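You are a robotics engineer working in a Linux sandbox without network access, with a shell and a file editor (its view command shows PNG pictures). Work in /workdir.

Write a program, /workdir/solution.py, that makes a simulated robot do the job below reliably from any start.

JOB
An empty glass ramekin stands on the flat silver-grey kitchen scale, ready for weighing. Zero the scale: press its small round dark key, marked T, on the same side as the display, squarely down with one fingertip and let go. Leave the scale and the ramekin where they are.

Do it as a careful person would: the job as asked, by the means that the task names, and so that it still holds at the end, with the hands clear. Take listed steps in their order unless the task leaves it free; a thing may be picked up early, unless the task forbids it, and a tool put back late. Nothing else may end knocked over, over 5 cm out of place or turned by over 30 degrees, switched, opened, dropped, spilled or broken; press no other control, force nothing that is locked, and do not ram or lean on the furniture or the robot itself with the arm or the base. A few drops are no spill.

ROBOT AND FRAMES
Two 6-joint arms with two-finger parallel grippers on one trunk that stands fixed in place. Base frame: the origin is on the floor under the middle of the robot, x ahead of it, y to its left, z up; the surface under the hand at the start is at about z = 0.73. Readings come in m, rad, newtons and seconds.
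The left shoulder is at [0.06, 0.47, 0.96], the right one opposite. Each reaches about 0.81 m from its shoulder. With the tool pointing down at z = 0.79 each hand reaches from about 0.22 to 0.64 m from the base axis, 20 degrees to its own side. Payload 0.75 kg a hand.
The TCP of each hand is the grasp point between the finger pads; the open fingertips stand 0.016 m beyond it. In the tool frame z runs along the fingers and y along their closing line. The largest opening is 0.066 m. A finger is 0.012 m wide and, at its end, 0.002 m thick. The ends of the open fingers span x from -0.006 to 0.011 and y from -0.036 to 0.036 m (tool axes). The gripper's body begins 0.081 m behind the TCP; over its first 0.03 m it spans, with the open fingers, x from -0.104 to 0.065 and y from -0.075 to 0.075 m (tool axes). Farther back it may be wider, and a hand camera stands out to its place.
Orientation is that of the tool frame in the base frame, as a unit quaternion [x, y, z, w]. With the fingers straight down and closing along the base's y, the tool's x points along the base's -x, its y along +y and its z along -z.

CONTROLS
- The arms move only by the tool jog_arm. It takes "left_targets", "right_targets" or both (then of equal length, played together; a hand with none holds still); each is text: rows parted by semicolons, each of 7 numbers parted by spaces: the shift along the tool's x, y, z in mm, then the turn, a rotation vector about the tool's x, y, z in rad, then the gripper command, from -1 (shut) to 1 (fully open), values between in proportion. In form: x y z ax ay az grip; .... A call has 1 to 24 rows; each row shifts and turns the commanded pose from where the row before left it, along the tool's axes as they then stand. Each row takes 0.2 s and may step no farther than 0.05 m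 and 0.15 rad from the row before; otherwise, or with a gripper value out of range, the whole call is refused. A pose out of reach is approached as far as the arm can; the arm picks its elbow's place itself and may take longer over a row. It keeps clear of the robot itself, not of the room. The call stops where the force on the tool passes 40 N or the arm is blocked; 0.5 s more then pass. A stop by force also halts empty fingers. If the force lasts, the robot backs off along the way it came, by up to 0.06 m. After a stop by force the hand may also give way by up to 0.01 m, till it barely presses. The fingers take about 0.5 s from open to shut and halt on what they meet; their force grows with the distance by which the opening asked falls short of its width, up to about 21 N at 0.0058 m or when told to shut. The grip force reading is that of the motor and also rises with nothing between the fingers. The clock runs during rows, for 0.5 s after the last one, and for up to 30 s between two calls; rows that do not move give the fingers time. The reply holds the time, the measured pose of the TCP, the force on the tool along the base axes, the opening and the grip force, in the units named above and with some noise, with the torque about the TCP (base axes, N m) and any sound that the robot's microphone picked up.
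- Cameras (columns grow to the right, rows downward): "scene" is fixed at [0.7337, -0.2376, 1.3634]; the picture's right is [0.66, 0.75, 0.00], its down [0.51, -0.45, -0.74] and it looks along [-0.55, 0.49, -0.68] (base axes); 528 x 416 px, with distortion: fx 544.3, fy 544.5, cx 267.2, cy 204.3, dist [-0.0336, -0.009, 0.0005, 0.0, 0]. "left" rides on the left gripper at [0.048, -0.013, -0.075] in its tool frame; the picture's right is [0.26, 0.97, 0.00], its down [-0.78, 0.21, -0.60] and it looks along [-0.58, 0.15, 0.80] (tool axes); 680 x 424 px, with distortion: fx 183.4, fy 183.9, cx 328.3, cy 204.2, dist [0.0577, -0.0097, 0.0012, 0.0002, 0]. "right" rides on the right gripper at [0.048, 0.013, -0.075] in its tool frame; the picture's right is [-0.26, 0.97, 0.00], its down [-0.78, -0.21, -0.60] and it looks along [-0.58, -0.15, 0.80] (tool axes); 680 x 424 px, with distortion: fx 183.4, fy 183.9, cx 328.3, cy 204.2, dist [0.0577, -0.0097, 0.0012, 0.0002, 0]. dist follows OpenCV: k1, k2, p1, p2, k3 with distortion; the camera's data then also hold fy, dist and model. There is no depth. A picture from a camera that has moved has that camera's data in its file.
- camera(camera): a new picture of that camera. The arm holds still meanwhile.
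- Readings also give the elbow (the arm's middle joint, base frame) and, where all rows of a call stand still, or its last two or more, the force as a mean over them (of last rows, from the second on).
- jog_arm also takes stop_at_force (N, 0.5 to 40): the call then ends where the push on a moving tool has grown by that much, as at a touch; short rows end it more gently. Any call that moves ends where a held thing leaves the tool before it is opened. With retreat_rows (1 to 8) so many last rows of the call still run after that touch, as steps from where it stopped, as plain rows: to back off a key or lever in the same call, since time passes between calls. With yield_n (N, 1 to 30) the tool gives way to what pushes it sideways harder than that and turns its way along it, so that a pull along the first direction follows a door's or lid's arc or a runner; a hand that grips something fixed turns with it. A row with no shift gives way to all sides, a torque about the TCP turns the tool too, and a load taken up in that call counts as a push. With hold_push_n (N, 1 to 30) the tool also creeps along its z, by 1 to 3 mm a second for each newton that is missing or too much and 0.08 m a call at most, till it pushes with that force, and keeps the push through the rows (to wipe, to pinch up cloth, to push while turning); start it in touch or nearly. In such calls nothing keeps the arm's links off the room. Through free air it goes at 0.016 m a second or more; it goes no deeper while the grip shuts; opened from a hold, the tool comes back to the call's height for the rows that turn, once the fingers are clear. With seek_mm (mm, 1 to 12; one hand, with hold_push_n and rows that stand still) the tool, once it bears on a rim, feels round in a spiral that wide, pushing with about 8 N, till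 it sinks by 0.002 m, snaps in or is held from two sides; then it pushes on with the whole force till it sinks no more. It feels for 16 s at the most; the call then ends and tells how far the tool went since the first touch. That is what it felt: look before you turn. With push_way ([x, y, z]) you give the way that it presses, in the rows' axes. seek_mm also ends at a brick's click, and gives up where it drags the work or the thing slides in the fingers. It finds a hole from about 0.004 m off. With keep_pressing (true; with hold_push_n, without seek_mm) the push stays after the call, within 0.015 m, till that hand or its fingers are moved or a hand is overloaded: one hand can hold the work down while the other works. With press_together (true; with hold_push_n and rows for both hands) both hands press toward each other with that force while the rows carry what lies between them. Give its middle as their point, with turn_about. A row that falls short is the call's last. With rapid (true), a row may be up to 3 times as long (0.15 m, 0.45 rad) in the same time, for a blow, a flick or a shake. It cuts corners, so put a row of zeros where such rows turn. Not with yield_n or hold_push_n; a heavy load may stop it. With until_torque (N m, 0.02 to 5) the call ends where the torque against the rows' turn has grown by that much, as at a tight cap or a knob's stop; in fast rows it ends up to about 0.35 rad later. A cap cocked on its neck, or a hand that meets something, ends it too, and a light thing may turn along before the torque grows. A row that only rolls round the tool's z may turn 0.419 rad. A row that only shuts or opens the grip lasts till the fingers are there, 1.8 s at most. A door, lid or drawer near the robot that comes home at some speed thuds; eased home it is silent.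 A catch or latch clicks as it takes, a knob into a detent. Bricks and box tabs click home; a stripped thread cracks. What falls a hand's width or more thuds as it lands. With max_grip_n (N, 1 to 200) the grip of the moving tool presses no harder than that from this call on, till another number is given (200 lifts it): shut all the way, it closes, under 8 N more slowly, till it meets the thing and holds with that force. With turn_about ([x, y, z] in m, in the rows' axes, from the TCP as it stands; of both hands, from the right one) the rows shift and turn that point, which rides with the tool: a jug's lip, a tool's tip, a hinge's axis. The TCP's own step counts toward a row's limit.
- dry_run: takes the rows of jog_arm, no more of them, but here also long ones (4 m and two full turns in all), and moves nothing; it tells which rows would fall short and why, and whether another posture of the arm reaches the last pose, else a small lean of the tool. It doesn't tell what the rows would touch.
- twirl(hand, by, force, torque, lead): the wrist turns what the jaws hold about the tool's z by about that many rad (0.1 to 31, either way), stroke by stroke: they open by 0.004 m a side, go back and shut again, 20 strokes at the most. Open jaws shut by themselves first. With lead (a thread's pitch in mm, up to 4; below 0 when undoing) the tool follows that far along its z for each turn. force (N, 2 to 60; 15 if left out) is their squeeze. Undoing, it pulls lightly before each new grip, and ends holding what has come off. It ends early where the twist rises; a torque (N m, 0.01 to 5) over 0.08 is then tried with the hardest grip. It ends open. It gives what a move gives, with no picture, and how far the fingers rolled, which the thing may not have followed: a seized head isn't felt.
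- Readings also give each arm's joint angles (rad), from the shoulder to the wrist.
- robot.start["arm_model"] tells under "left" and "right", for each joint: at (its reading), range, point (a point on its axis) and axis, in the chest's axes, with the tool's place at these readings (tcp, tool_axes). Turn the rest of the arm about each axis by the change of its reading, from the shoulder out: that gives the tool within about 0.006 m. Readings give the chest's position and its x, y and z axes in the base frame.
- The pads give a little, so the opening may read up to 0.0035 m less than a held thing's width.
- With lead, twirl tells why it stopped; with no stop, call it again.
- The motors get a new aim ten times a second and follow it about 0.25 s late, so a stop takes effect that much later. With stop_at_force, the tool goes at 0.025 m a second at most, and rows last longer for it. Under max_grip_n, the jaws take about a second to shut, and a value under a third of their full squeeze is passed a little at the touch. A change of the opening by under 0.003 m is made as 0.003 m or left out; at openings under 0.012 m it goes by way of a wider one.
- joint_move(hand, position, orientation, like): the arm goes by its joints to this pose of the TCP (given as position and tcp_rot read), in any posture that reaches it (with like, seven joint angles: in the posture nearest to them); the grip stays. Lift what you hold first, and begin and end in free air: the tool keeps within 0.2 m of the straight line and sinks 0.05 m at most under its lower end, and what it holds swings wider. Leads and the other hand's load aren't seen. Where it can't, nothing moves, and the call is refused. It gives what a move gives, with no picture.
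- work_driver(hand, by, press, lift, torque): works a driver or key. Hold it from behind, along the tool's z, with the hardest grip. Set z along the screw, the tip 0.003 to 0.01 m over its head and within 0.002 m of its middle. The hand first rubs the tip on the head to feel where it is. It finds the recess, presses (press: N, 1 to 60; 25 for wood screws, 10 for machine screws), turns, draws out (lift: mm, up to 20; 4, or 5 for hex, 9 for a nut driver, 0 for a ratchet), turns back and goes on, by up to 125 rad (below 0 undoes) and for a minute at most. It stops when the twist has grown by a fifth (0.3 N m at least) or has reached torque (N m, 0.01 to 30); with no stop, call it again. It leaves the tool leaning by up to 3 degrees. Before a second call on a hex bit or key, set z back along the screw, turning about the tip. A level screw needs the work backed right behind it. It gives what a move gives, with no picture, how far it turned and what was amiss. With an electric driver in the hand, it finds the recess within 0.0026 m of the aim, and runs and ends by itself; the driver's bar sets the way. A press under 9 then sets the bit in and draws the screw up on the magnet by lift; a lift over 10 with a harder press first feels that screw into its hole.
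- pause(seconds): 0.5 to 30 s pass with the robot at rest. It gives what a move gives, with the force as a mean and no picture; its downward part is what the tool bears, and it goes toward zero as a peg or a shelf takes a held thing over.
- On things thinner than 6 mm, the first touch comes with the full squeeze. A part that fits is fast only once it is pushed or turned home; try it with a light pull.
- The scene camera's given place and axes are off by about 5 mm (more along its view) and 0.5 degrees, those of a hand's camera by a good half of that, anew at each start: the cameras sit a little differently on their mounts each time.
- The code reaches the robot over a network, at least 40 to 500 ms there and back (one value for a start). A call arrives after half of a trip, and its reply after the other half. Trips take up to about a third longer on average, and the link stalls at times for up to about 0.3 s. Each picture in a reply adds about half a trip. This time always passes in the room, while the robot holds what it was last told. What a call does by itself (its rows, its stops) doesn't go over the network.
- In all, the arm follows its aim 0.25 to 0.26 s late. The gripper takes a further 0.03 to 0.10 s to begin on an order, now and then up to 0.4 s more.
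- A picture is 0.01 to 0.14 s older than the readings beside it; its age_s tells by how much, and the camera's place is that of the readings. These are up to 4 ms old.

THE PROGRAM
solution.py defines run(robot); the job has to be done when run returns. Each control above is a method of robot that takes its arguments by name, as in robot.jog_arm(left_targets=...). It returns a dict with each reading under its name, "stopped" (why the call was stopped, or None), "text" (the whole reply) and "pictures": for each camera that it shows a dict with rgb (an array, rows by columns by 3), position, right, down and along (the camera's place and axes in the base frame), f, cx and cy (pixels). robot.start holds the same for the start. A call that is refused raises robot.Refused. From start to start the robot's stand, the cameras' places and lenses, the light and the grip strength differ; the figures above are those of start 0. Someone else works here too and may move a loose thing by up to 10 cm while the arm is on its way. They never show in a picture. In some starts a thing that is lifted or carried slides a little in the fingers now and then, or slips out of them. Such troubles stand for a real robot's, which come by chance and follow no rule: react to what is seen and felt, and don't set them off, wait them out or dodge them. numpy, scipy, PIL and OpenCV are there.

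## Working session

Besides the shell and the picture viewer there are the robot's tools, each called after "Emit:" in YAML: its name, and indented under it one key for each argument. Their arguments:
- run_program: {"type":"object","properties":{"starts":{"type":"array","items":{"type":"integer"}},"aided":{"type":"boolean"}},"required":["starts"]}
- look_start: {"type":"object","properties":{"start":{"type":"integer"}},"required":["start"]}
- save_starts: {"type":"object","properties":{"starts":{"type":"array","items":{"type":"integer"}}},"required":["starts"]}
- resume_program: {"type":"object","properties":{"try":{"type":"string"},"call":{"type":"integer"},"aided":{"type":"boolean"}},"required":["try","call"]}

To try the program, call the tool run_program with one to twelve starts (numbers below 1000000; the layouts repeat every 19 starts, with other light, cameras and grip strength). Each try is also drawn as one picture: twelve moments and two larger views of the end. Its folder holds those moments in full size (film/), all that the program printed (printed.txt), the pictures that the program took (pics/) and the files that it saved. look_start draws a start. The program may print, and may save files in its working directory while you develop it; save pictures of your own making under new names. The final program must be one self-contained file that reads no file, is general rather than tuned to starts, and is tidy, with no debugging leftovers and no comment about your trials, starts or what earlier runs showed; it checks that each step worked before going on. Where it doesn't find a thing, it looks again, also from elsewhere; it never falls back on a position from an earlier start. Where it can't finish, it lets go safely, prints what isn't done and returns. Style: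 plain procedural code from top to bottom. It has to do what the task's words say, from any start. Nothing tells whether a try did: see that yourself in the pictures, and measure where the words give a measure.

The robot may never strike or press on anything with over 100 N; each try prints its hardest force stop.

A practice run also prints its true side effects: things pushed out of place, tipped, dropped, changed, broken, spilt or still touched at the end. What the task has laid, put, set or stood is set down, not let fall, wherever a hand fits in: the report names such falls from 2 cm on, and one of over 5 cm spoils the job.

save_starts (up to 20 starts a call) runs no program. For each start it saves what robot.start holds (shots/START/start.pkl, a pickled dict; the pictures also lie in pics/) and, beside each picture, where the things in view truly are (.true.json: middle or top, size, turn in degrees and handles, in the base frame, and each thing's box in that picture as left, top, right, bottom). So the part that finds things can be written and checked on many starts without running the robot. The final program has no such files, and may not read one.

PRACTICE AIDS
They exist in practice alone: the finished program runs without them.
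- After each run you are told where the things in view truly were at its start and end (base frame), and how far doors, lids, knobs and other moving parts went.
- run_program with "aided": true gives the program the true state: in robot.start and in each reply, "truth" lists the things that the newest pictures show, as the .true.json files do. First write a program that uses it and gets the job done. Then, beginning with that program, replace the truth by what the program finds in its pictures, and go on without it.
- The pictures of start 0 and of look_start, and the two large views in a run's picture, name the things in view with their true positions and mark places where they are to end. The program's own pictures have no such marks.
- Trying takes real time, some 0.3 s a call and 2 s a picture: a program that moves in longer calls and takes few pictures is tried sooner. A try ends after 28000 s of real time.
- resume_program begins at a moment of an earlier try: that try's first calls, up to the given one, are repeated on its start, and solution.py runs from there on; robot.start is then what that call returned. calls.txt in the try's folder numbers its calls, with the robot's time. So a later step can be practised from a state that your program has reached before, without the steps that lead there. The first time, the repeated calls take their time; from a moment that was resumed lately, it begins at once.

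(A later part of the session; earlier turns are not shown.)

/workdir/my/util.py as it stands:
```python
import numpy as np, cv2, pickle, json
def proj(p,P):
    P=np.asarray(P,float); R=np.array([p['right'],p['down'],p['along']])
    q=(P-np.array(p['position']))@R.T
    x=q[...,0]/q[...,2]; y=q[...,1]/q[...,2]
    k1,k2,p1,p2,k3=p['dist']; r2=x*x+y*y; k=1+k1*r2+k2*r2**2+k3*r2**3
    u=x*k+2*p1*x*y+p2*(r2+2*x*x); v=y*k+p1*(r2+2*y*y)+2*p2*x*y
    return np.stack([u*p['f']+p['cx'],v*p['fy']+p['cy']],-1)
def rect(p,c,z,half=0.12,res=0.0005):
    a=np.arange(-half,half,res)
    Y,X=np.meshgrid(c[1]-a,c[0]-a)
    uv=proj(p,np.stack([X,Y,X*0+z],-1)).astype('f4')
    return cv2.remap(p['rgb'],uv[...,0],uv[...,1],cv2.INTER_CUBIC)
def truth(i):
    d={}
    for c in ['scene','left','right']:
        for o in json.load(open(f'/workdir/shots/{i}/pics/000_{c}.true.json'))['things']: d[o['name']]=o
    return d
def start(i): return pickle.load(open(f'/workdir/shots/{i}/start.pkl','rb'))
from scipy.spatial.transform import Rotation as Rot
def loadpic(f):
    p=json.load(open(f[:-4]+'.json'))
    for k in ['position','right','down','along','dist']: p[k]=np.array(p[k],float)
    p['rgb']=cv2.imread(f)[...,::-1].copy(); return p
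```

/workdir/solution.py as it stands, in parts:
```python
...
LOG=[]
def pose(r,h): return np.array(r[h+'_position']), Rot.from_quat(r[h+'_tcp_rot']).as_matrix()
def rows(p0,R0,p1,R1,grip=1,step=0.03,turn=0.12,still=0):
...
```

View /workdir/my/a.png

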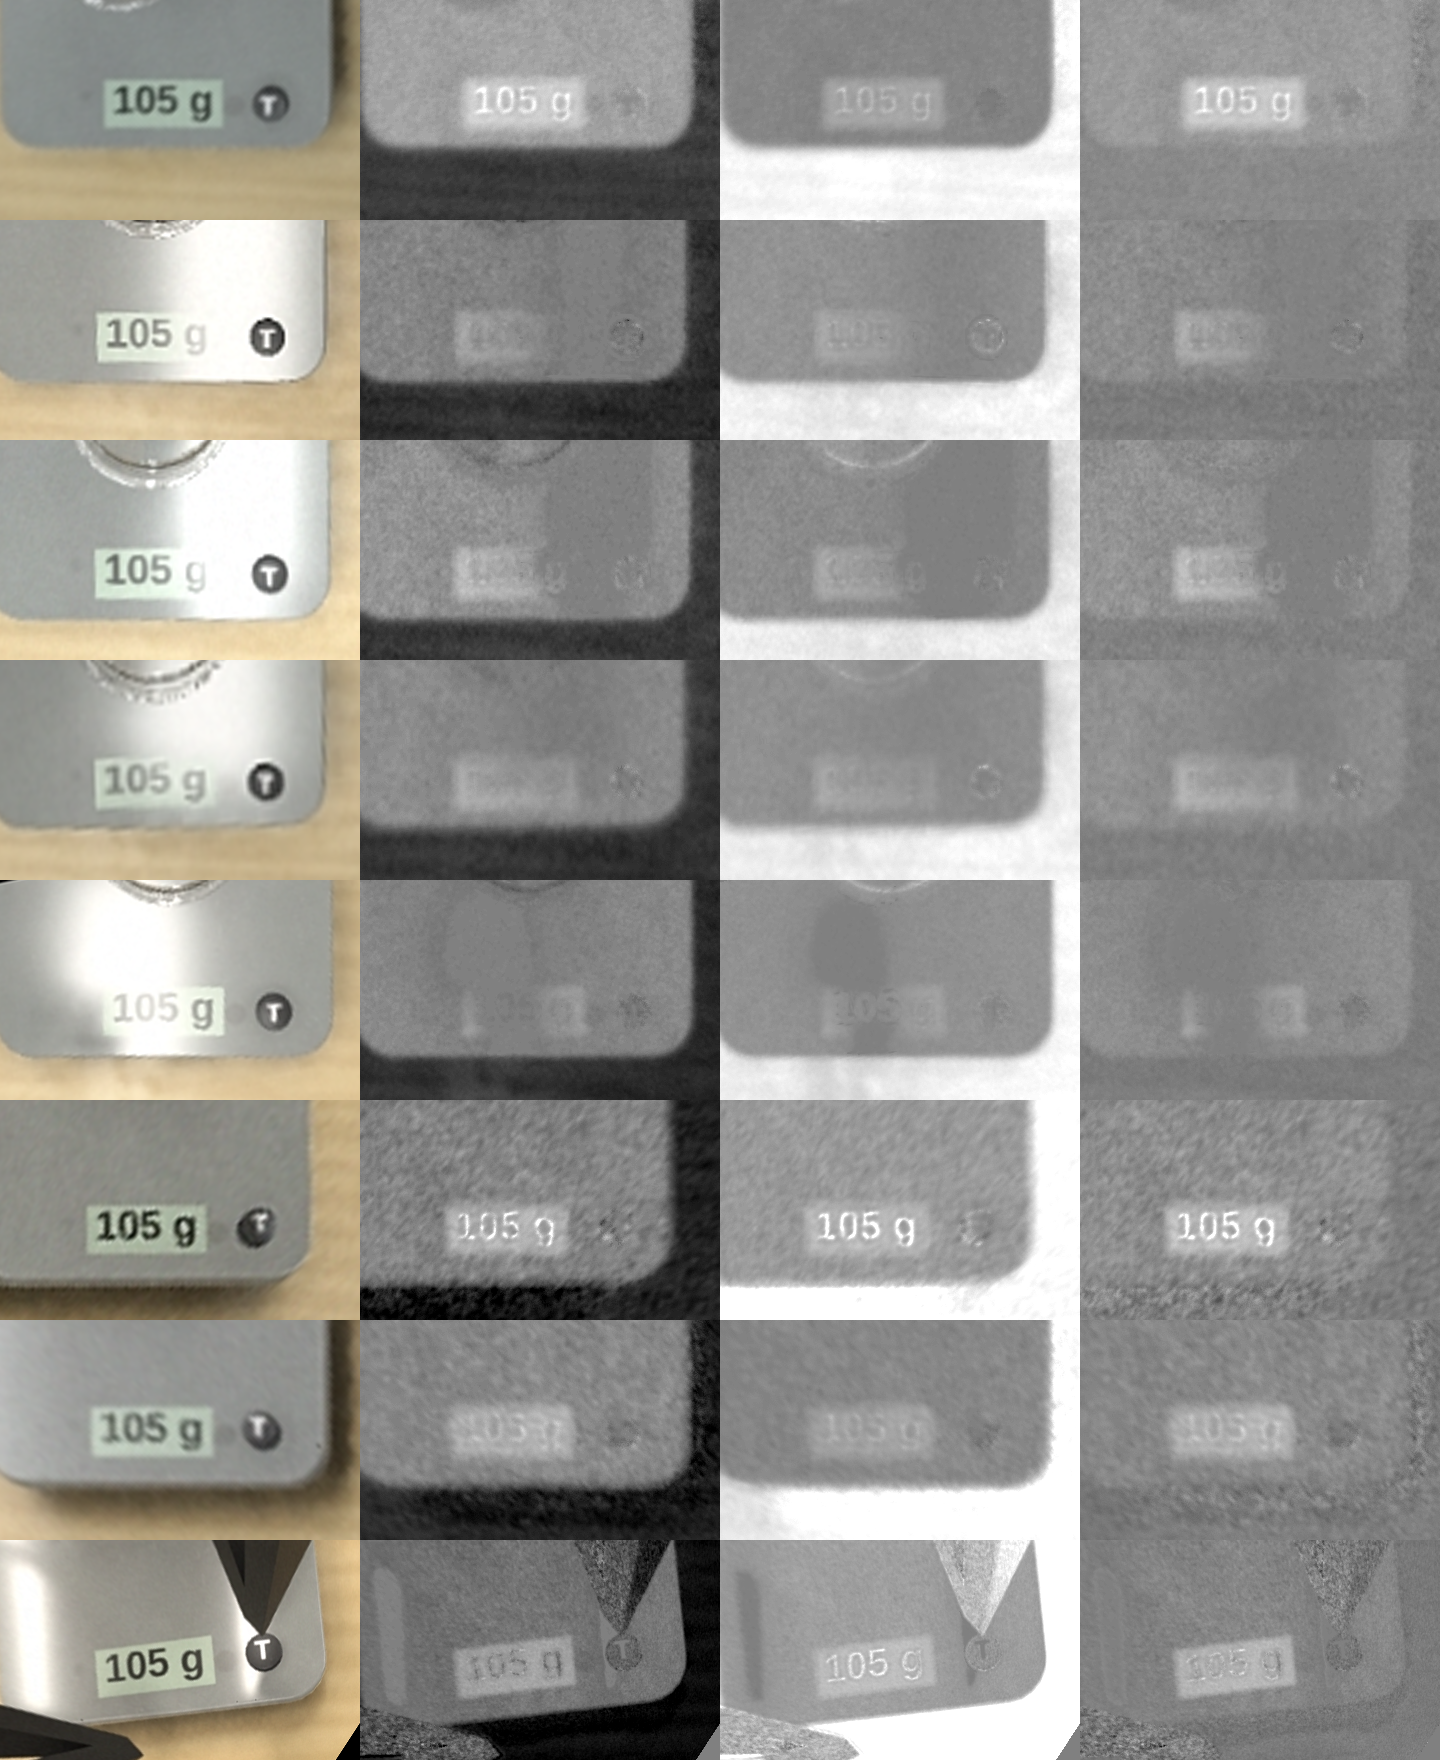

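```bash
cd /workdir; cat > my/vis.py <<'E'
import cv2
import numpy as np
from scipy.spatial.transform import Rotation

UP = np.array([0.0, 0.0, 1.0])
KEY_HEIGHT = 0.75

KEY_RADIUS = 0.009
KEY_RISE = 0.003
DISPLAY = (-0.012, 0.012, 0.025, 0.085)
PLATE = (-0.024, 0.196, -0.030, 0.140)
WALL = 0.0

def unit(v):
    return v / np.linalg.norm(v, axis=-1, keepdims=True)

def turned(vector):
    return Rotation.from_rotvec(vector).as_matrix()

def camera_axes(pic):
    return np.array([pic["right"], pic["down"], pic["along"]], float)

def project(pic, points):
    """Pixels of base-frame points; points outside the lens's field get a pixel far off the picture."""
    local = (points - pic["position"]) @ camera_axes(pic).T
    depth = np.maximum(local[..., 2], 1e-6)
    x, y = local[..., 0] / depth, local[..., 1] / depth
    r2 = x * x + y * y
    k1, k2, p1, p2, k3 = pic["dist"]
    gain = 1 + r2 * (k1 + r2 * (k2 + r2 * k3))
    u = (x * gain + 2 * p1 * x * y + p2 * (r2 + 2 * x * x)) * pic["f"] + pic["cx"]
    v = (y * gain + p1 * (r2 + 2 * y * y) + 2 * p2 * x * y) * pic["fy"] + pic["cy"]
    rows, columns = pic["rgb"].shape[:2]
    in_field = r2 < 1.2 * ((columns / 2) ** 2 + (rows / 2) ** 2) / pic["f"] ** 2
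    return np.where(in_field[..., None], np.stack([u, v], -1), -1000.0)

def sample(image, pixels):
    """Values of a float image at pixels of any shape; NaN outside it."""
    flat = pixels.astype(np.float32).reshape(-1, pixels.shape[-2], 2)
    values = cv2.remap(image, flat, None, cv2.INTER_LINEAR, borderValue=(np.nan,) * 4)
    return values.reshape(pixels.shape[:-1] + image.shape[2:])

def channels(pic):
    """Brightness (shows the key), greenness (the display) and coolness (the plate against the table)."""
    rgb = cv2.GaussianBlur(pic["rgb"].astype(np.float32), (0, 0), 0.7)
    red, green, blue = np.moveaxis(np.log(rgb + 8), -1, 0)
    return rgb.mean(-1), green - 0.7 * red - 0.3 * blue, blue - red

def grid(xs, ys, z=0.0):
    x, y = np.meshgrid(xs, ys, indexing="ij")
    return np.stack([x, y, np.full_like(x, z)], -1)

def scale_guesses(pic, maps, count=8):
    """Rough poses of the scale: dark discs on a grey plate with a green window beside them."""
    cell = 0.0015
    table = grid(np.arange(0.15, 0.85, cell), np.arange(-0.5, 0.5, cell), KEY_HEIGHT)
    top = np.log(sample(maps[0], project(pic, table)) + 8)
    top = np.nan_to_num(top, nan=0.0)
    inner = cv2.GaussianBlur(top, (0, 0), 0.004 / cell)
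    soft = cv2.GaussianBlur(top, (0, 0), 0.0015 / cell)
    ring = [np.roll(soft, np.rint(0.014 / cell * np.array([np.cos(a), np.sin(a)])).astype(int), (0, 1))
            for a in np.arange(12) * np.pi / 6]
    disc = np.sort(ring, axis=0)[2] - inner
    peaks = np.argwhere((disc == cv2.dilate(disc, np.ones((11, 11)))) & (disc > 0.12))
    peaks = sorted(peaks, key=lambda p: -disc[p[0], p[1]])[:40]

    window = grid(np.linspace(-0.007, 0.007, 3), np.linspace(0.032, 0.078, 10)).reshape(-1, 3)
    plate = grid([0.021, 0.028], np.linspace(-0.015, 0.11, 15)).reshape(-1, 3)
    around = np.vstack([grid([-0.042], np.linspace(-0.02, 0.11, 18)).reshape(-1, 3),
                        grid(np.linspace(-0.02, 0.06, 12), [-0.046]).reshape(-1, 3)])
    pattern = np.stack([window, plate, around])
    headings = turned(np.radians(np.arange(0, 360, 5))[:, None] * UP)
    layouts = np.einsum("hij,gpj->ghpi", headings, pattern)
    green, cool = (cv2.GaussianBlur(m, (0, 0), 1.0) for m in maps[1:])
    guesses = []
    for row, column in peaks:
        pixels = project(pic, table[row, column] + layouts)
        greens, cools = np.ma.masked_invalid(sample(green, pixels)), np.ma.masked_invalid(sample(cool, pixels))
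        lit = (greens[0].mean(-1) - greens[1].mean(-1)).filled(0)
        grey = (cools[:2].mean((0, -1)) - cools[2].mean(-1)).filled(0)
        scores = np.clip(lit / 0.06, -1, 1.5) + np.clip(grey / 0.25, -1, 2) + min(disc[row, column] / 0.3, 1)
        best = scores.argmax()
        guesses.append((scores[best], table[row, column], headings[best]))
    guesses.sort(key=lambda g: -g[0])
    return [(place, axes) for _, place, axes in guesses[:count]]

def side(start, end, normal, count, z):
    points = np.column_stack([np.linspace(start, end, count), np.full(count, z)])
    return points, np.tile([*normal, 0.0], (count, 1))

def outlines(eye):
    """Points and outward normals (scale frame) of the key, the display and the plate as seen from eye."""
    angles = np.arange(36) * np.pi / 18
    outward = np.column_stack([np.cos(angles), np.sin(angles), np.zeros(36)])
    rim = KEY_RADIUS * outward
    rim[((eye - rim) * outward).sum(1) > 0, 2] = -KEY_RISE
    x0, x1, y0, y1 = DISPLAY
    m = 0.003
    window = [side((x0, y0 + m), (x0, y1 - m), (-1, 0), 16, -KEY_RISE),
              side((x1, y0 + m), (x1, y1 - m), (1, 0), 16, -KEY_RISE),
              side((x0 + m, y0), (x1 - m, y0), (0, -1), 8, -KEY_RISE),
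              side((x0 + m, y1), (x1 - m, y1), (0, 1), 8, -KEY_RISE)]
    x0, x1, y0, y1 = PLATE
    m = 0.025
    plate = [side((x0, y0 + m), (x0, y1 - m), (-1, 0), 20, -KEY_RISE - WALL * (eye[0] < x0)),
             side((x0 + m, y0), (0.07, y0), (0, -1), 12, -KEY_RISE - WALL * (eye[1] < y0)),
             side((x0 + m, y1), (0.07, y1), (0, 1), 12, -KEY_RISE - WALL * (eye[1] > y1))]
    return [(rim, outward)] + [tuple(np.vstack(part) for part in zip(*sides)) for sides in (window, plate)]

def edge_offsets(image, pixels, normals, reach):
    """Along each normal: how far off the steepest fall of the image lies, and how steep it is."""
    steps = np.arange(-reach - 1.0, reach + 1.01, 0.25)
    profile = sample(image, pixels[:, None] + steps[:, None] * normals[:, None])
    fall = profile[:, :-8] - profile[:, 8:]
    fall = np.where(np.isnan(fall).any(1, keepdims=True), 0, fall)
    height = fall.max(1)
    weight = np.maximum(fall - 0.6 * height[:, None], 0)
    steps = steps[4:-4]
    weight *= np.abs(steps - steps[fall.argmax(1)][:, None]) <= 2
    return (weight * steps).sum(1) / np.maximum(weight.sum(1), 1e-9), height

def fit_scale(pic, maps, place, axes, reaches=(0.008, 0.005, 0.003, 0.002, 0.002), weights=(1, 1, 0.5), dbg=None):
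    """Refine the scale's pose on the picture's edges. Returns place, axes and the share of each outline that fits."""
    images = (-maps[0], maps[1], maps[2])
    least = (10.0, 0.012, 0.05)
    first = place
    for reach in reaches:
        found = []
        for part, (points, outward) in enumerate(outlines(axes.T @ (pic["position"] - place))):
            pixels = project(pic, place + points @ axes.T)
            along = project(pic, place + (points + 0.001 * np.cross(UP, outward)) @ axes.T) - pixels
            out = project(pic, place + (points + 0.001 * outward) @ axes.T) - pixels
            normals = unit(along[:, ::-1] * [1, -1] + 1e-9)
            across = (normals * out).sum(1)
            normals *= np.sign(across)[:, None]
            span = np.clip(np.ceil(reach * 1000 * np.median(np.abs(across))), 2, 14)
            offsets, height = edge_offsets(images[part], pixels, normals, span)
            seen = height > least[part]
            found.append((points[seen], (pixels + offsets[:, None] * normals)[seen], normals[seen],
                          np.full(seen.sum(), part), len(points)))
        points, targets, normals, parts = (np.concatenate(column) for column in list(zip(*found))[:4])
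        if len(points) < 30:
            return place, axes, np.zeros(3)

        def misses(change):
            new_place, new_axes = place + change[:3], turned(change[3:]) @ axes
            edges = ((project(pic, new_place + points @ new_axes.T) - targets) * normals).sum(1)
            return np.concatenate([edges, new_axes[:2, 2] / 0.05, [(new_place[2] - KEY_HEIGHT) / 0.01]])

        for _ in range(5):
            miss = misses(np.zeros(6))
            slope = np.column_stack([(misses(1e-5 * e) - miss) / 1e-5 for e in np.eye(6)])
            weight = np.append(np.take(weights, parts) / (1 + (miss[:-3] / (reach * 400)) ** 2), np.ones(3))
            change = -np.linalg.solve(slope.T @ (weight[:, None] * slope) + np.eye(6), slope.T @ (weight * miss))
            place, axes = place + change[:3], turned(change[3:]) @ axes
    miss = misses(np.zeros(6))[:-3]
    good = np.abs(miss) < 1.0
    if dbg is not None: dbg.update(points=points,targets=targets,miss=miss,parts=parts,normals=normals)
    return place, axes, np.array([good[parts == i].sum() / f[4] for i, f in enumerate(found)])
E
cat > my/t1.py <<'E'
import sys,time; sys.path.insert(0,'my')
from util import *
import vis
np.set_printoptions(precision=2,suppress=True,linewidth=200)
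for i in range(19):
    s=start(i); k=np.array(truth(i)['kitchen scale tare button']['handles'][0])
    for c in ['scene','left','right']:
        p=s['pictures'][c]; t=time.process_time()
        m=vis.channels(p); G=vis.scale_guesses(p,m,4); t1=time.process_time()-t
        F=[vis.fit_scale(p,m,*g) for g in G]
        o=f'{i} {c:5s} {t1:.2f} {time.process_time()-t:.2f}'
        if F:
            j=np.argmax([f[2].sum() for f in F]); f=F[j]
            o+=f' j={j} guess {(G[j][0]-k)*1000} fit {(f[0]-k)*1000} rot {np.degrees(Rot.from_matrix(f[1]).as_rotvec())} q {f[2]} others {np.array([g[2].sum() for g in F])}'
        print(o)
E
python3 my/t1.py
```

```text
0 scene 0.15 0.21 j=0 guess [ 9.5 -9.5  0. ] fit [ 4.68 -2.51 -7.12] rot [-0.    1.33  0.04] q [1.   0.92 1.  ] others [2.92 0.65 0.43 0.83]
0 left  0.06 0.12 j=3 guess [218. 175.   0.] fit [221.06 175.5   -0.42] rot [  0.99   0.55 -47.57] q [0.61 0.   0.27] others [0.49 0.42 0.38 0.88]
0 right 0.07 0.13 j=0 guess [ 356.  -246.5    0. ] fit [ 361.93 -242.89    7.03] rot [  -0.67    0.21 -135.89] q [0.5  0.54 0.14] others [1.18 0.9  0.88 1.03]
1 scene 0.05 0.10 j=0 guess [14.5 -3.   0. ] fit [ 3.11 -3.02 -2.44] rot [-0.16  0.37 -0.34] q [1.   0.83 1.  ] others [2.83 0.98 0.   0.64]
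1 left  0.06 0.12 j=0 guess [ 22.  -10.5   0. ] fit [15.65 -2.96 18.13] rot [-0.25 -0.98  6.75] q [1.   0.92 0.77] others [2.69 0.91 1.26 0.84]
1 right 0.07 0.13 j=0 guess [ 305.5 -252.     0. ] fit [ 324.97 -250.22   -1.96] rot [  -2.02    1.37 -131.25] q [0.58 0.48 0.23] others [1.29 1.16 1.21 1.15]
2 scene 0.05 0.10 j=0 guess [6. 6. 0.] fit [ 1.44 -4.62 -6.8 ] rot [-0.55 -0.59  0.77] q [1.   0.62 0.73] others [2.35 1.05 0.   0.89]
2 left  0.06 0.12 j=0 guess [-10.5   3.    0. ] fit [-10.05  -0.78   3.19] rot [ 1.53 -1.35  0.54] q [1.   0.73 0.91] others [2.64 0.56 0.97 0.84]
2 right 0.06 0.13 j=2 guess [-12.   0.   0.] fit [-9.46 -2.45 15.98] rot [-0.66  1.97 -3.86] q [1.   1.   0.89] others [1.32 1.21 2.89 0.92]
3 scene 0.06 0.13 j=0 guess [ 3.5 -3.5  0. ] fit [ 2.26 -3.14  0.49] rot [-0.07  0.59 -0.1 ] q [1.   0.46 1.  ] others [2.46 0.79 0.88 0.59]
3 left  0.06 0.11 j=2 guess [312.5 388.    0. ] fit [324.38 388.68  -4.37] rot [ 5.24  3.41 38.42] q [0.53 0.23 0.07] others [0.   0.   0.83 0.75]
3 right 0.07 0.13 j=1 guess [ 260. -428.    0.] fit [ 264.13 -431.25   -2.34] rot [  -3.35    2.53 -130.15] q [0.89 0.56 0.07] others [1.2  1.52 1.21 1.19]
4 scene 0.05 0.06 j=0 guess [-6.5 -6.   0. ] fit [ 1.88 -3.81 11.56] rot [ 0.34 -0.53 -0.1 ] q [1.   0.48 1.  ] others [2.48]
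4 left  0.07 0.09 j=0 guess [ 16. -15.   0.] fit [  5.42 -17.78  -1.57] rot [-2.42 -4.38 -0.9 ] q [0.06 0.83 0.55] others [1.43 0.   0.   0.  ]
4 right 0.06 0.12 j=1 guess [ 224.5 -250.5    0. ] fit [ 216.07 -243.35   11.63] rot [   4.39   -7.39 -112.81] q [0.47 0.38 0.25] others [0.88 1.1  0.81 0.72]
5 scene 0.06 0.10 j=0 guess [-1.5 -6.   0. ] fit [ 0.98 -2.6   2.02] rot [0.53 0.07 0.63] q [1.   0.71 1.  ] others [2.71 0.66 0.78 0.  ]
5 left  0.06 0.12 j=0 guess [ 334.5 -276.     0. ] fit [ 326.55 -273.14    6.36] rot [-2.1  -6.18 80.56] q [0.67 0.5  0.  ] others [1.17 0.95 0.68 0.7 ]
5 right 0.07 0.13 j=2 guess [ 3.  -4.5  0. ] fit [ 4.39 -7.34  8.43] rot [-2.77  0.39 -0.63] q [1.   0.94 0.93] others [1.42 1.25 2.87 1.68]
6 scene 0.08 0.14 j=1 guess [-4.  1.  0.] fit [-3.5   2.59  7.71] rot [ 1.35 -2.28  0.99] q [1.   0.92 0.98] others [0.96 2.89 1.   0.98]
6 left  0.06 0.13 j=0 guess [  5.  -24.5   0. ] fit [  5.88 -21.67   7.15] rot [-1.37 -2.33  4.63] q [1.   0.9  0.98] others [2.87 0.58 0.48 1.08]
6 right 0.07 0.14 j=3 guess [ 200. -263.    0.] fit [ 183.53 -248.52   24.86] rot [   3.55   -4.6  -133.69] q [0.47 0.62 0.07] others [0.99 1.01 0.81 1.17]
7 scene 0.06 0.08 j=0 guess [-6.5 -4.5  0. ] fit [-8.03 -0.51 -2.77] rot [ 0.15  0.11 -0.29] q [1.   0.42 1.  ] others [2.42]
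7 left  0.08 0.14 j=1 guess [ 338.5 -303.     0. ] fit [ 318.79 -287.13   12.45] rot [ 0.62 -2.44 -6.54] q [0.58 0.25 0.16] others [0.81 0.99 0.84 0.94]
7 right 0.08 0.14 j=2 guess [ 269.5 -423.     0. ] fit [ 261.44 -421.      5.98] rot [  -1.25   -0.63 -129.91] q [0.75 0.52 0.07] others [1.28 1.28 1.34 1.03]
8 scene 0.06 0.09 j=0 guess [ 6.  -1.5  0. ] fit [ 6.54 -0.19  2.95] rot [ 0.25  0.1  -0.57] q [1.   0.54 1.  ] others [2.54 0.88]
8 left  0.07 0.13 j=1 guess [202.5 223.5   0. ] fit [203.23 219.35   1.9 ] rot [  2.03  -2.42 -42.47] q [0.78 0.31 0.16] others [1.19 1.25 1.07 1.13]
8 right 0.06 0.13 j=2 guess [  1.5 -27.    0. ] fit [  2.06 -29.46   7.71] rot [-6.21  0.11 -0.51] q [1.   1.   0.84] others [1.1  1.24 2.84 0.87]
9 scene 0.06 0.12 j=0 guess [-4.  1.  0.] fit [-8.09  3.36 -4.3 ] rot [ 0.2   0.26 -0.71] q [1.   0.77 1.  ] others [2.77 0.76 0.73 0.75]
9 left  0.07 0.14 j=3 guess [329.  401.5   0. ] fit [340.26 404.74  -8.49] rot [ 2.71  2.23 36.79] q [0.53 0.15 0.11] others [0.38 0.   0.   0.79]
9 right 0.08 0.14 j=3 guess [ 218.  -249.5    0. ] fit [ 214.12 -242.05    8.16] rot [   4.92   -3.06 -103.27] q [0.5  0.62 0.14] others [1.09 0.88 0.86 1.26]
10 scene 0.05 0.11 j=0 guess [14.5  4.5  0. ] fit [7.79 3.01 5.68] rot [ 1.27  0.61 -1.62] q [1.  0.9 1. ] others [2.9  0.51 0.   0.6 ]
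10 left  0.07 0.13 j=2 guess [280.  391.5   0. ] fit [264.82 382.34  10.86] rot [  3.2   -1.13 -15.5 ] q [0.83 0.42 0.14] others [0.89 0.8  1.39 0.86]
10 right 0.07 0.13 j=1 guess [ 208. -294.    0.] fit [ 197.56 -282.09   10.53] rot [  4.77  -4.69 -96.98] q [0.31 0.25 0.43] others [0.94 0.99 0.97 0.95]
11 scene 0.07 0.12 j=0 guess [-9.  9.  0.] fit [-17.56   1.61  20.86] rot [-1.09 -0.76 -0.54] q [1.   0.98 0.41] others [2.39 0.84 0.77 0.  ]
11 left  0.06 0.12 j=0 guess [-15.  -3.   0.] fit [-8.66 -3.12  0.23] rot [-0.99 -1.44  1.9 ] q [0.78 0.79 0.84] others [2.41 0.62 0.73 1.1 ]
11 right 0.08 0.14 j=0 guess [ 351. -243.    0.] fit [ 327.5  -240.2     6.57] rot [   2.87   -4.94 -122.32] q [0.44 0.35 0.36] others [1.16 0.79 0.82 1.09]
12 scene 0.06 0.12 j=0 guess [ -5.  -10.5   0. ] fit [-5.39 -6.51  0.06] rot [-0.67 -0.73  0.25] q [1.   0.4  0.95] others [2.35 0.94 0.69 0.62]
12 left  0.08 0.13 j=1 guess [-5. 27.  0.] fit [ 10.65  10.75 -21.18] rot [-1.59 -3.37  2.95] q [0.14 0.75 0.55] others [1.07 1.43 1.1  0.  ]
12 right 0.09 0.15 j=1 guess [ 290.5 -259.5    0. ] fit [ 282.66 -259.42   -0.7 ] rot [  -1.82    1.6  -124.69] q [0.58 0.5  0.25] others [1.09 1.33 1.14 1.02]
13 scene 0.08 0.14 j=0 guess [-9.  -1.5  0. ] fit [-15.99  -8.79  19.06] rot [-1.57 -0.7  -0.75] q [1.   0.98 0.8 ] others [2.77 0.   0.91 0.84]
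13 left  0.07 0.14 j=0 guess [-1.5  1.5  0. ] fit [ 3.06  0.03 -0.17] rot [ 1.32 -1.5   1.5 ] q [1.   0.83 1.  ] others [2.83 0.66 1.21 0.63]
13 right 0.07 0.14 j=2 guess [  1.5 -19.5   0. ] fit [  3.89 -19.64   4.17] rot [-3.6   1.61 -3.14] q [1.   0.9  0.89] others [1.16 1.03 2.78 1.16]
14 scene 0.08 0.14 j=0 guess [10.   1.5  0. ] fit [10.    3.26  0.18] rot [ 0.73  0.59 -0.14] q [1.   0.94 0.77] others [2.71 0.94 0.85 0.68]
14 left  0.07 0.15 j=3 guess [263.5 240.    0. ] fit [266.09 238.72  -1.59] rot [ -1.06   0.08 -76.16] q [0.72 0.   0.3 ] others [0.56 0.59 0.99 1.02]
14 right 0.08 0.15 j=3 guess [ 332.5 -471.     0. ] fit [ 325.36 -450.62    5.14] rot [ -0.35   1.65 -95.51] q [0.58 0.5  0.25] others [1.   1.02 0.76 1.33]
15 scene 0.08 0.14 j=3 guess [-10.5   7.5   0. ] fit [-14.08  12.28  10.5 ] rot [ 1.75 -0.5   2.63] q [0.92 0.83 0.52] others [1.22 1.18 0.99 2.27]
15 left  0.07 0.14 j=0 guess [ 0. -3.  0.] fit [-2.96 -0.39  9.82] rot [ 0.59 -1.22  3.81] q [1.   0.96 0.93] others [2.89 0.76 0.61 0.83]
15 right 0.08 0.16 j=2 guess [ 348. -462.    0.] fit [ 344.86 -459.51    3.09] rot [   0.38    0.27 -134.61] q [0.78 0.15 0.36] others [0.99 1.05 1.29 1.07]
16 scene 0.08 0.15 j=0 guess [-2.   1.5  0. ] fit [-2.1   1.25  2.71] rot [-0.99 -0.42  0.41] q [1.   0.75 0.82] others [2.57 0.77 0.98 0.58]
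16 left  0.08 0.12 j=1 guess [16. 21.  0.] fit [ 8.74 29.89  6.34] rot [-0.13 -0.94  3.05] q [0.33 0.35 0.25] others [0.   0.94 0.   0.  ]
16 right 0.07 0.14 j=1 guess [ 322. -450.    0.] fit [ 294.18 -436.86   17.02] rot [   2.54   -7.41 -141.1 ] q [0.75 0.23 0.09] others [0.84 1.07 0.75 1.01]
17 scene 0.09 0.16 j=0 guess [-1.5 -4.5  0. ] fit [-12.47 -16.51  20.42] rot [-1.55 -1.18 -1.46] q [0.94 0.98 0.3 ] others [2.22 0.96 0.91 0.88]
17 left  0.07 0.13 j=0 guess [-3.   1.5  0. ] fit [ 2.07 -0.98 -1.6 ] rot [ 0.81 -1.38  2.73] q [1.   0.96 1.  ] others [2.96 0.6  0.79 1.15]
17 right 0.08 0.15 j=3 guess [  9. -27.   0.] fit [  9.73 -25.49   3.65] rot [-4.34  0.64 -4.39] q [1.   0.98 0.86] others [1.02 0.79 1.16 2.84]
18 scene 0.06 0.12 j=0 guess [-1.5 10.5  0. ] fit [-1.82 13.69  2.15] rot [-0.41 -0.53  0.41] q [1.   0.85 0.86] others [2.72 0.95 0.64 0.  ]
18 left  0.09 0.16 j=0 guess [ -7.5 -12.    0. ] fit [-9.33 -1.86 18.6 ] rot [-1.23  3.44  4.12] q [1.   0.94 0.98] others [2.91 0.45 1.14 1.19]
18 right 0.08 0.14 j=0 guess [-15.  -19.5   0. ] fit [-14.37 -15.85   1.71] rot [-3.16  1.25  3.46] q [1.   0.98 0.95] others [2.93 1.22 0.62 1.07]
```

```bash
cd /workdir; cat > my/t2.py <<'E'
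import sys,time; sys.path.insert(0,'my')
from util import *
import vis
from scipy.optimize import least_squares
np.set_printoptions(precision=2,suppress=True,linewidth=200)
def ray(p,uv):
    K=np.array([[p['f'],0,p['cx']],[0,p['fy'],p['cy']],[0,0,1]])
    xy=cv2.undistortPoints(np.array(uv,float).reshape(-1,1,2),K,np.array(p['dist'],float)).reshape(-1,2)
    return vis.unit(np.column_stack([xy,np.ones(len(xy))])@vis.camera_axes(p))
D=[]
for i in range(19):
  s=start(i)
  for h in ['left','right']:
    p=dict(s['pictures'][h]); R=Rot.from_quat(s[h+'_tcp_rot']).as_matrix()
    for k in ['right','down','along']: p[k]=R.T@p[k]
    p['position']=np.array([0.048,-0.013 if h=='left' else 0.013,-0.0742])
    g=vis.channels(p)[0]
    rec={}
    for sy in (-1,1):
        c=proj(p,[0.002,sy*0.033,0.016]); x0,y0=(c-45).astype(int)
        K=4
        roi=cv2.resize(g[y0:y0+90,x0:x0+90],None,fx=K,fy=K,interpolation=cv2.INTER_CUBIC)
        th,_=cv2.threshold(np.clip(roi,0,255).astype('u1'),0,255,cv2.THRESH_OTSU)
        m=(roi<min(th,100)).astype('u1')
        cs,_=cv2.findContours(m,cv2.RETR_EXTERNAL,cv2.CHAIN_APPROX_NONE); cn=max(cs,key=cv2.contourArea)
        ap=cv2.approxPolyDP(cn,5,True).reshape(-1,2)
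        P=(ap+.5)/K-.5+[x0,y0]; inner=[j for j in range(len(ap)) if 2<ap[j].min() and ap[j].max()<90*K-3]
        if len(inner)!=2: print(i,h,sy,'bad',len(inner)); continue
        a,b=sorted(inner,key=lambda j:ap[j][1]); n=len(ap)
        if abs(a-b) not in (1,n-1): continue
        a2=(2*a-b)%n if abs(a-b)==1 else (a+1 if a==0 else a-1)%n
        b2=(2*b-a)%n if abs(a-b)==1 else (b+1 if b==0 else b-1)%n
        lines=[]
        for u,v in [(P[a],P[a]+22*vis.unit(P[a2]-P[a])),(P[a],P[b]),(P[b],P[b]+22*vis.unit(P[b2]-P[b]))]:
            pts=np.linspace(u,v,14)[2:-2]; nn=vis.unit((v-u)[::-1]*[1,-1])
            if vis.sample(g,(pts+3*nn)[None]).mean()<vis.sample(g,(pts-3*nn)[None]).mean(): nn=-nn
            o,hh=vis.edge_offsets(-g,pts,np.tile(nn,(len(pts),1)),3); lines.append(pts+o[:,None]*nn)
        rec[sy]=lines
    if len(rec)==2: D.append((i,h,p,rec))
print(len(D))
# bundle: shared finger model, per picture offset
def model(m,sy,near):
    xa,xb=m[:2]; A=np.array([xa,sy*0.033,0.016]); B=np.array([xb,sy*0.033,0.016])
    o=m[2:6] if near else m[6:10]
    A2=A+[o[0],sy*o[1],-0.012]; B2=B+[o[2],sy*o[3],-0.012]
    return [(A,A2),(A,B),(B,B2)]
def res(x):
    m=x[:10]; out=[]
    for j,(i,h,p,rec) in enumerate(D):
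        o=x[10+6*j:16+6*j]; q=dict(p); q['position']=p['position']+o[:3]
        Rr=vis.turned(o[3:])
        for k in ['right','down','along']: q[k]=Rr@p[k]
        for sy in (-1,1):
            for (a,b),pts in zip(model(m,sy,(sy<0)==(h=='left')),rec[sy]):
                u,v=proj(q,np.array([a,b])); nn=vis.unit((v-u)[::-1]*[1,-1]); out.append((pts-u)@nn)
        out.append(o[:3]/0.004*0.3); out.append(o[3:]/0.005*0.3)
    out.append((m[2:]-[0.003,0.003,0,0,0.003,0.003,0,0])/0.05)
    return np.concatenate(out)
x0=np.r_[0.007,-0.003,0.003,0.003,0,0,0.003,0.003,0,0,np.zeros(6*len(D))]
r=least_squares(res,x0,x_scale=0.001,loss='soft_l1',f_scale=0.3,max_nfev=25)
print(r.x[:10]*1000, np.sqrt(np.mean(r.fun**2)))
O=r.x[10:].reshape(-1,6)
for d,o in zip(D,O): print(d[0],d[1],o[:3]*1000,np.degrees(o[3:]))
print(O.mean(0)*1000,O.std(0)*1000)
E
python3 my/t2.py
```

```text
0 left -1 bad 11
0 left 1 bad 3
0 right -1 bad 4
1 left -1 bad 3
1 left 1 bad 3
1 right 1 bad 4
2 left -1 bad 3
2 left 1 bad 3
2 right -1 bad 4
2 right 1 bad 5
3 left -1 bad 8
3 left 1 bad 5
3 right -1 bad 4
3 right 1 bad 3
4 left -1 bad 10
4 left 1 bad 3
4 right -1 bad 4
5 left 1 bad 3
5 right -1 bad 4
5 right 1 bad 8
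6 left 1 bad 3
6 right -1 bad 10
6 right 1 bad 7
7 left -1 bad 10
7 left 1 bad 3
7 right -1 bad 3
7 right 1 bad 4
8 left -1 bad 4
8 left 1 bad 3
8 right -1 bad 5
8 right 1 bad 5
9 left -1 bad 13
9 left 1 bad 4
9 right -1 bad 4
9 right 1 bad 10
10 left -1 bad 6
10 left 1 bad 3
10 right -1 bad 3
11 left -1 bad 3
11 left 1 bad 3
11 right -1 bad 3
11 right 1 bad 6
12 left -1 bad 5
12 left 1 bad 3
12 right -1 bad 3
12 right 1 bad 6
13 right -1 bad 3
14 left -1 bad 12
14 left 1 bad 3
14 right -1 bad 3
14 right 1 bad 3
15 left 1 bad 3
15 right 1 bad 4
16 left -1 bad 7
17 left 1 bad 3
17 right -1 bad 3
17 right 1 bad 9
18 left 1 bad 5
18 right -1 bad 4
2
[ 6.46 -3.91  2.91  4.23 -1.38  0.08  1.43  8.61 -1.25 -0.71] 0.08151494133285694
13 left [ 1.52 -0.97 -1.66] [ 0.1   0.03 -0.12]
16 right [-1.52 -1.85  0.86] [-0.12 -0.06  0.34]
[ 0.   -1.41 -0.4  -0.19 -0.23  1.9 ] [1.52 0.44 1.26 1.96 0.75 4.03]
```

```bash
cd /workdir; cat > my/t3.py <<'E'
import sys,time; sys.path.insert(0,'my')
from util import *
import vis
from scipy.optimize import least_squares
np.set_printoptions(precision=2,suppress=True,linewidth=200)
def model(m,sy,near):
    xa,xb=m[:2]; A=np.array([xa,sy*0.033,0.016]); B=np.array([xb,sy*0.033,0.016])
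    o=m[2:6] if near else m[6:10]
    A2=A+[o[0],sy*o[1],-0.012]; B2=B+[o[2],sy*o[3],-0.012]
    return [(A2,A),(A,B),(B,B2)]
m0=np.array([6.46,-3.91,2.91,4.23,-1.38,0.08,1.43,8.61,-1.25,-0.71])/1000
D=[];ims=[]
for i in range(19):
  s=start(i)
  for h in ['left','right']:
    p=dict(s['pictures'][h]); R=Rot.from_quat(s[h+'_tcp_rot']).as_matrix()
    for k in ['right','down','along']: p[k]=R.T@p[k]
    p['position']=np.array([0.048,-0.013 if h=='left' else 0.013,-0.0742])
    g=vis.channels(p)[0]; lg=np.log(g+8)
    rec={};sc=[]
    for sy in (-1,1):
        P=[];N=[]
        for a,b in model(m0,sy,(sy<0)==(h=='left')):
            u,v=proj(p,np.array([a,b])); P.append(np.linspace(u,v,14)[2:-2]); N.append(np.tile(-sy*vis.unit((v-u)[::-1]*[1,-1]),(10,1)))
        P=np.vstack(P);N=np.vstack(N)
        sh=vis.grid(np.arange(-30,31),np.arange(-30,31))[...,:2].reshape(-1,1,2)
        c=np.clip(vis.sample(lg,P+sh+2*N)-vis.sample(lg,P+sh-2*N),-0.3,0.8).mean(1)
        b=sh[c.argmax()]; sc.append(c.max())
        o,hh=vis.edge_offsets(-g,P+b,N,3); Q=P+b+o[:,None]*N
        rec[sy]=list(Q.reshape(3,10,2))
    im=cv2.resize(p['rgb'][120:220,230:430],None,fx=2,fy=2)[...,::-1].copy()
    for sy in rec:
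        for q in np.vstack(rec[sy]): cv2.circle(im,tuple(map(int,(q+.5-[230,120])*2)),1,(0,0,255),-1)
    cv2.putText(im,f'{i} {sc[0]:.2f} {sc[1]:.2f}',(5,15),0,.5,(255,0,0)); ims.append(im)
    D.append((i,h,p,rec))
cv2.imwrite('my/a.png',np.vstack([np.hstack(ims[k:k+4]) for k in range(0,36,4)]))
def res(x):
    m=x[:10]; out=[]
    for j,(i,h,p,rec) in enumerate(D):
        o=x[10+6*j:16+6*j]; q=dict(p); q['position']=p['position']+o[:3]
        Rr=vis.turned(o[3:])
        for k in ['right','down','along']: q[k]=Rr@p[k]
        for sy in (-1,1):
            for (a,b),pts in zip(model(m,sy,(sy<0)==(h=='left')),rec[sy]):
                u,v=proj(q,np.array([a,b])); nn=vis.unit((v-u)[::-1]*[1,-1]); out.append((pts-u)@nn)
        out.append(o[:3]/0.004*0.3); out.append(o[3:]/0.005*0.3)
    out.append((m[2:]-m0[2:])/0.01)
    return np.concatenate(out)
x0=np.r_[m0,np.zeros(6*len(D))]
r=least_squares(res,x0,x_scale=0.001,loss='soft_l1',f_scale=0.3,max_nfev=15)
print(r.x[:10]*1000, np.sqrt(np.mean(r.fun**2)))
O=r.x[10:].reshape(-1,6)
for d,o in zip(D,O): print(d[0],d[1],o[:3]*1000,np.degrees(o[3:]))
print(O.mean(0)*1000,O.std(0)*1000, O[::2].mean(0)*1000,O[1::2].mean(0)*1000)
E
time python3 my/t3.py
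```

```text
[ 8.77 -1.64  2.85  4.91 -1.29  0.08  1.36  8.37 -1.13 -0.98] 0.35544361540733166
0 left [ 1.59 -0.6  -5.25] [ 0.   -0.   -0.01]
0 right [-1.06 -1.04 -2.64] [ 0.02 -0.01 -0.01]
1 left [-0.07  1.4   0.29] [-0.01  0.    0.01]
1 right [-5.92  4.47  2.98] [-0.03 -0.02 -0.02]
2 left [-3.58  2.57  0.97] [-0.01 -0.02 -0.02]
2 right [ 1.39  1.77 -3.59] [-0. -0. -0.]
3 left [ 1.74  0.35 -5.02] [-0.   -0.   -0.01]
3 right [ 0.61  2.4  -2.51] [-0.01 -0.   -0.  ]
4 left [ 1.25  2.86 -2.54] [-0.01 -0.   -0.02]
4 right [-2.62 -0.84 -1.21] [ 0.   -0.02  0.01]
5 left [-1.03 -0.46 -2.37] [-0.01 -0.01  0.01]
5 right [ 5.05 -2.95 -3.66] [0.02 0.01 0.02]
6 left [-3.9   0.17 -1.5 ] [-0.01 -0.02  0.01]
6 right [-2.24 -4.68  2.05] [ 0.02 -0.01  0.02]
7 left [0.71 2.93 3.01] [-0.01  0.01 -0.02]
7 right [ 0.28 -1.68 -5.33] [ 0.01 -0.01  0.01]
8 left [-0.78 -1.12 -0.27] [ 0.   -0.    0.01]
8 right [-2.9  -0.07  2.77] [-0.   -0.01 -0.01]
9 left [-1.74  0.73  2.02] [-0. -0.  0.]
9 right [ 0.13 -0.87 -0.47] [ 0.   -0.    0.01]
10 left [ 2.62  1.21 -4.75] [-0.01  0.   -0.01]
10 right [-3.12 -0.92  1.86] [ 0.01 -0.01 -0.01]
11 left [ 1.44 -1.36 -0.9 ] [ 0.01  0.   -0.  ]
11 right [ 2.9  -0.98 -0.94] [0.   0.01 0.02]
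12 left [-0.64 -0.47 -4.04] [-0.   -0.01  0.  ]
12 right [-1.33  2.72 -3.82] [-0.01 -0.02 -0.01]
13 left [ 3.86 -1.03 -1.53] [ 0.    0.01 -0.  ]
13 right [ 0.88 -1.15 -1.36] [0.01 0.   0.01]
14 left [-0.57  3.12 -1.33] [-0.02 -0.01  0.  ]
14 right [-1.74 -0.36  3.09] [-0. -0. -0.]
15 left [-1.61 -2.49  2.8 ] [ 0.02 -0.    0.02]
15 right [1.11 1.58 0.71] [-0.02  0.01  0.01]
16 left [2.31 0.85 1.02] [-0.    0.01 -0.  ]
16 right [ 0.71 -1.94  0.91] [0.   0.   0.02]
17 left [ 1.72 -2.04 -4.99] [ 0.01 -0.   -0.  ]
17 right [ 2.32  2.92 -2.32] [-0.01  0.   -0.01]
18 left [-1.19 -0.2   2.06] [ 0.02 -0.   -0.02]
18 right [-1.13  1.02 -2.63] [ 0.   -0.01 -0.01]
[-0.12  0.15 -1.01 -0.02 -0.06 -0.01] [2.25 1.94 2.61 0.19 0.16 0.22] [ 0.11  0.34 -1.18 -0.05 -0.04 -0.06] [-0.35 -0.03 -0.85  0.   -0.07  0.04]
real	0m32.491s
user	0m35.092s
sys	0m0.248s
```

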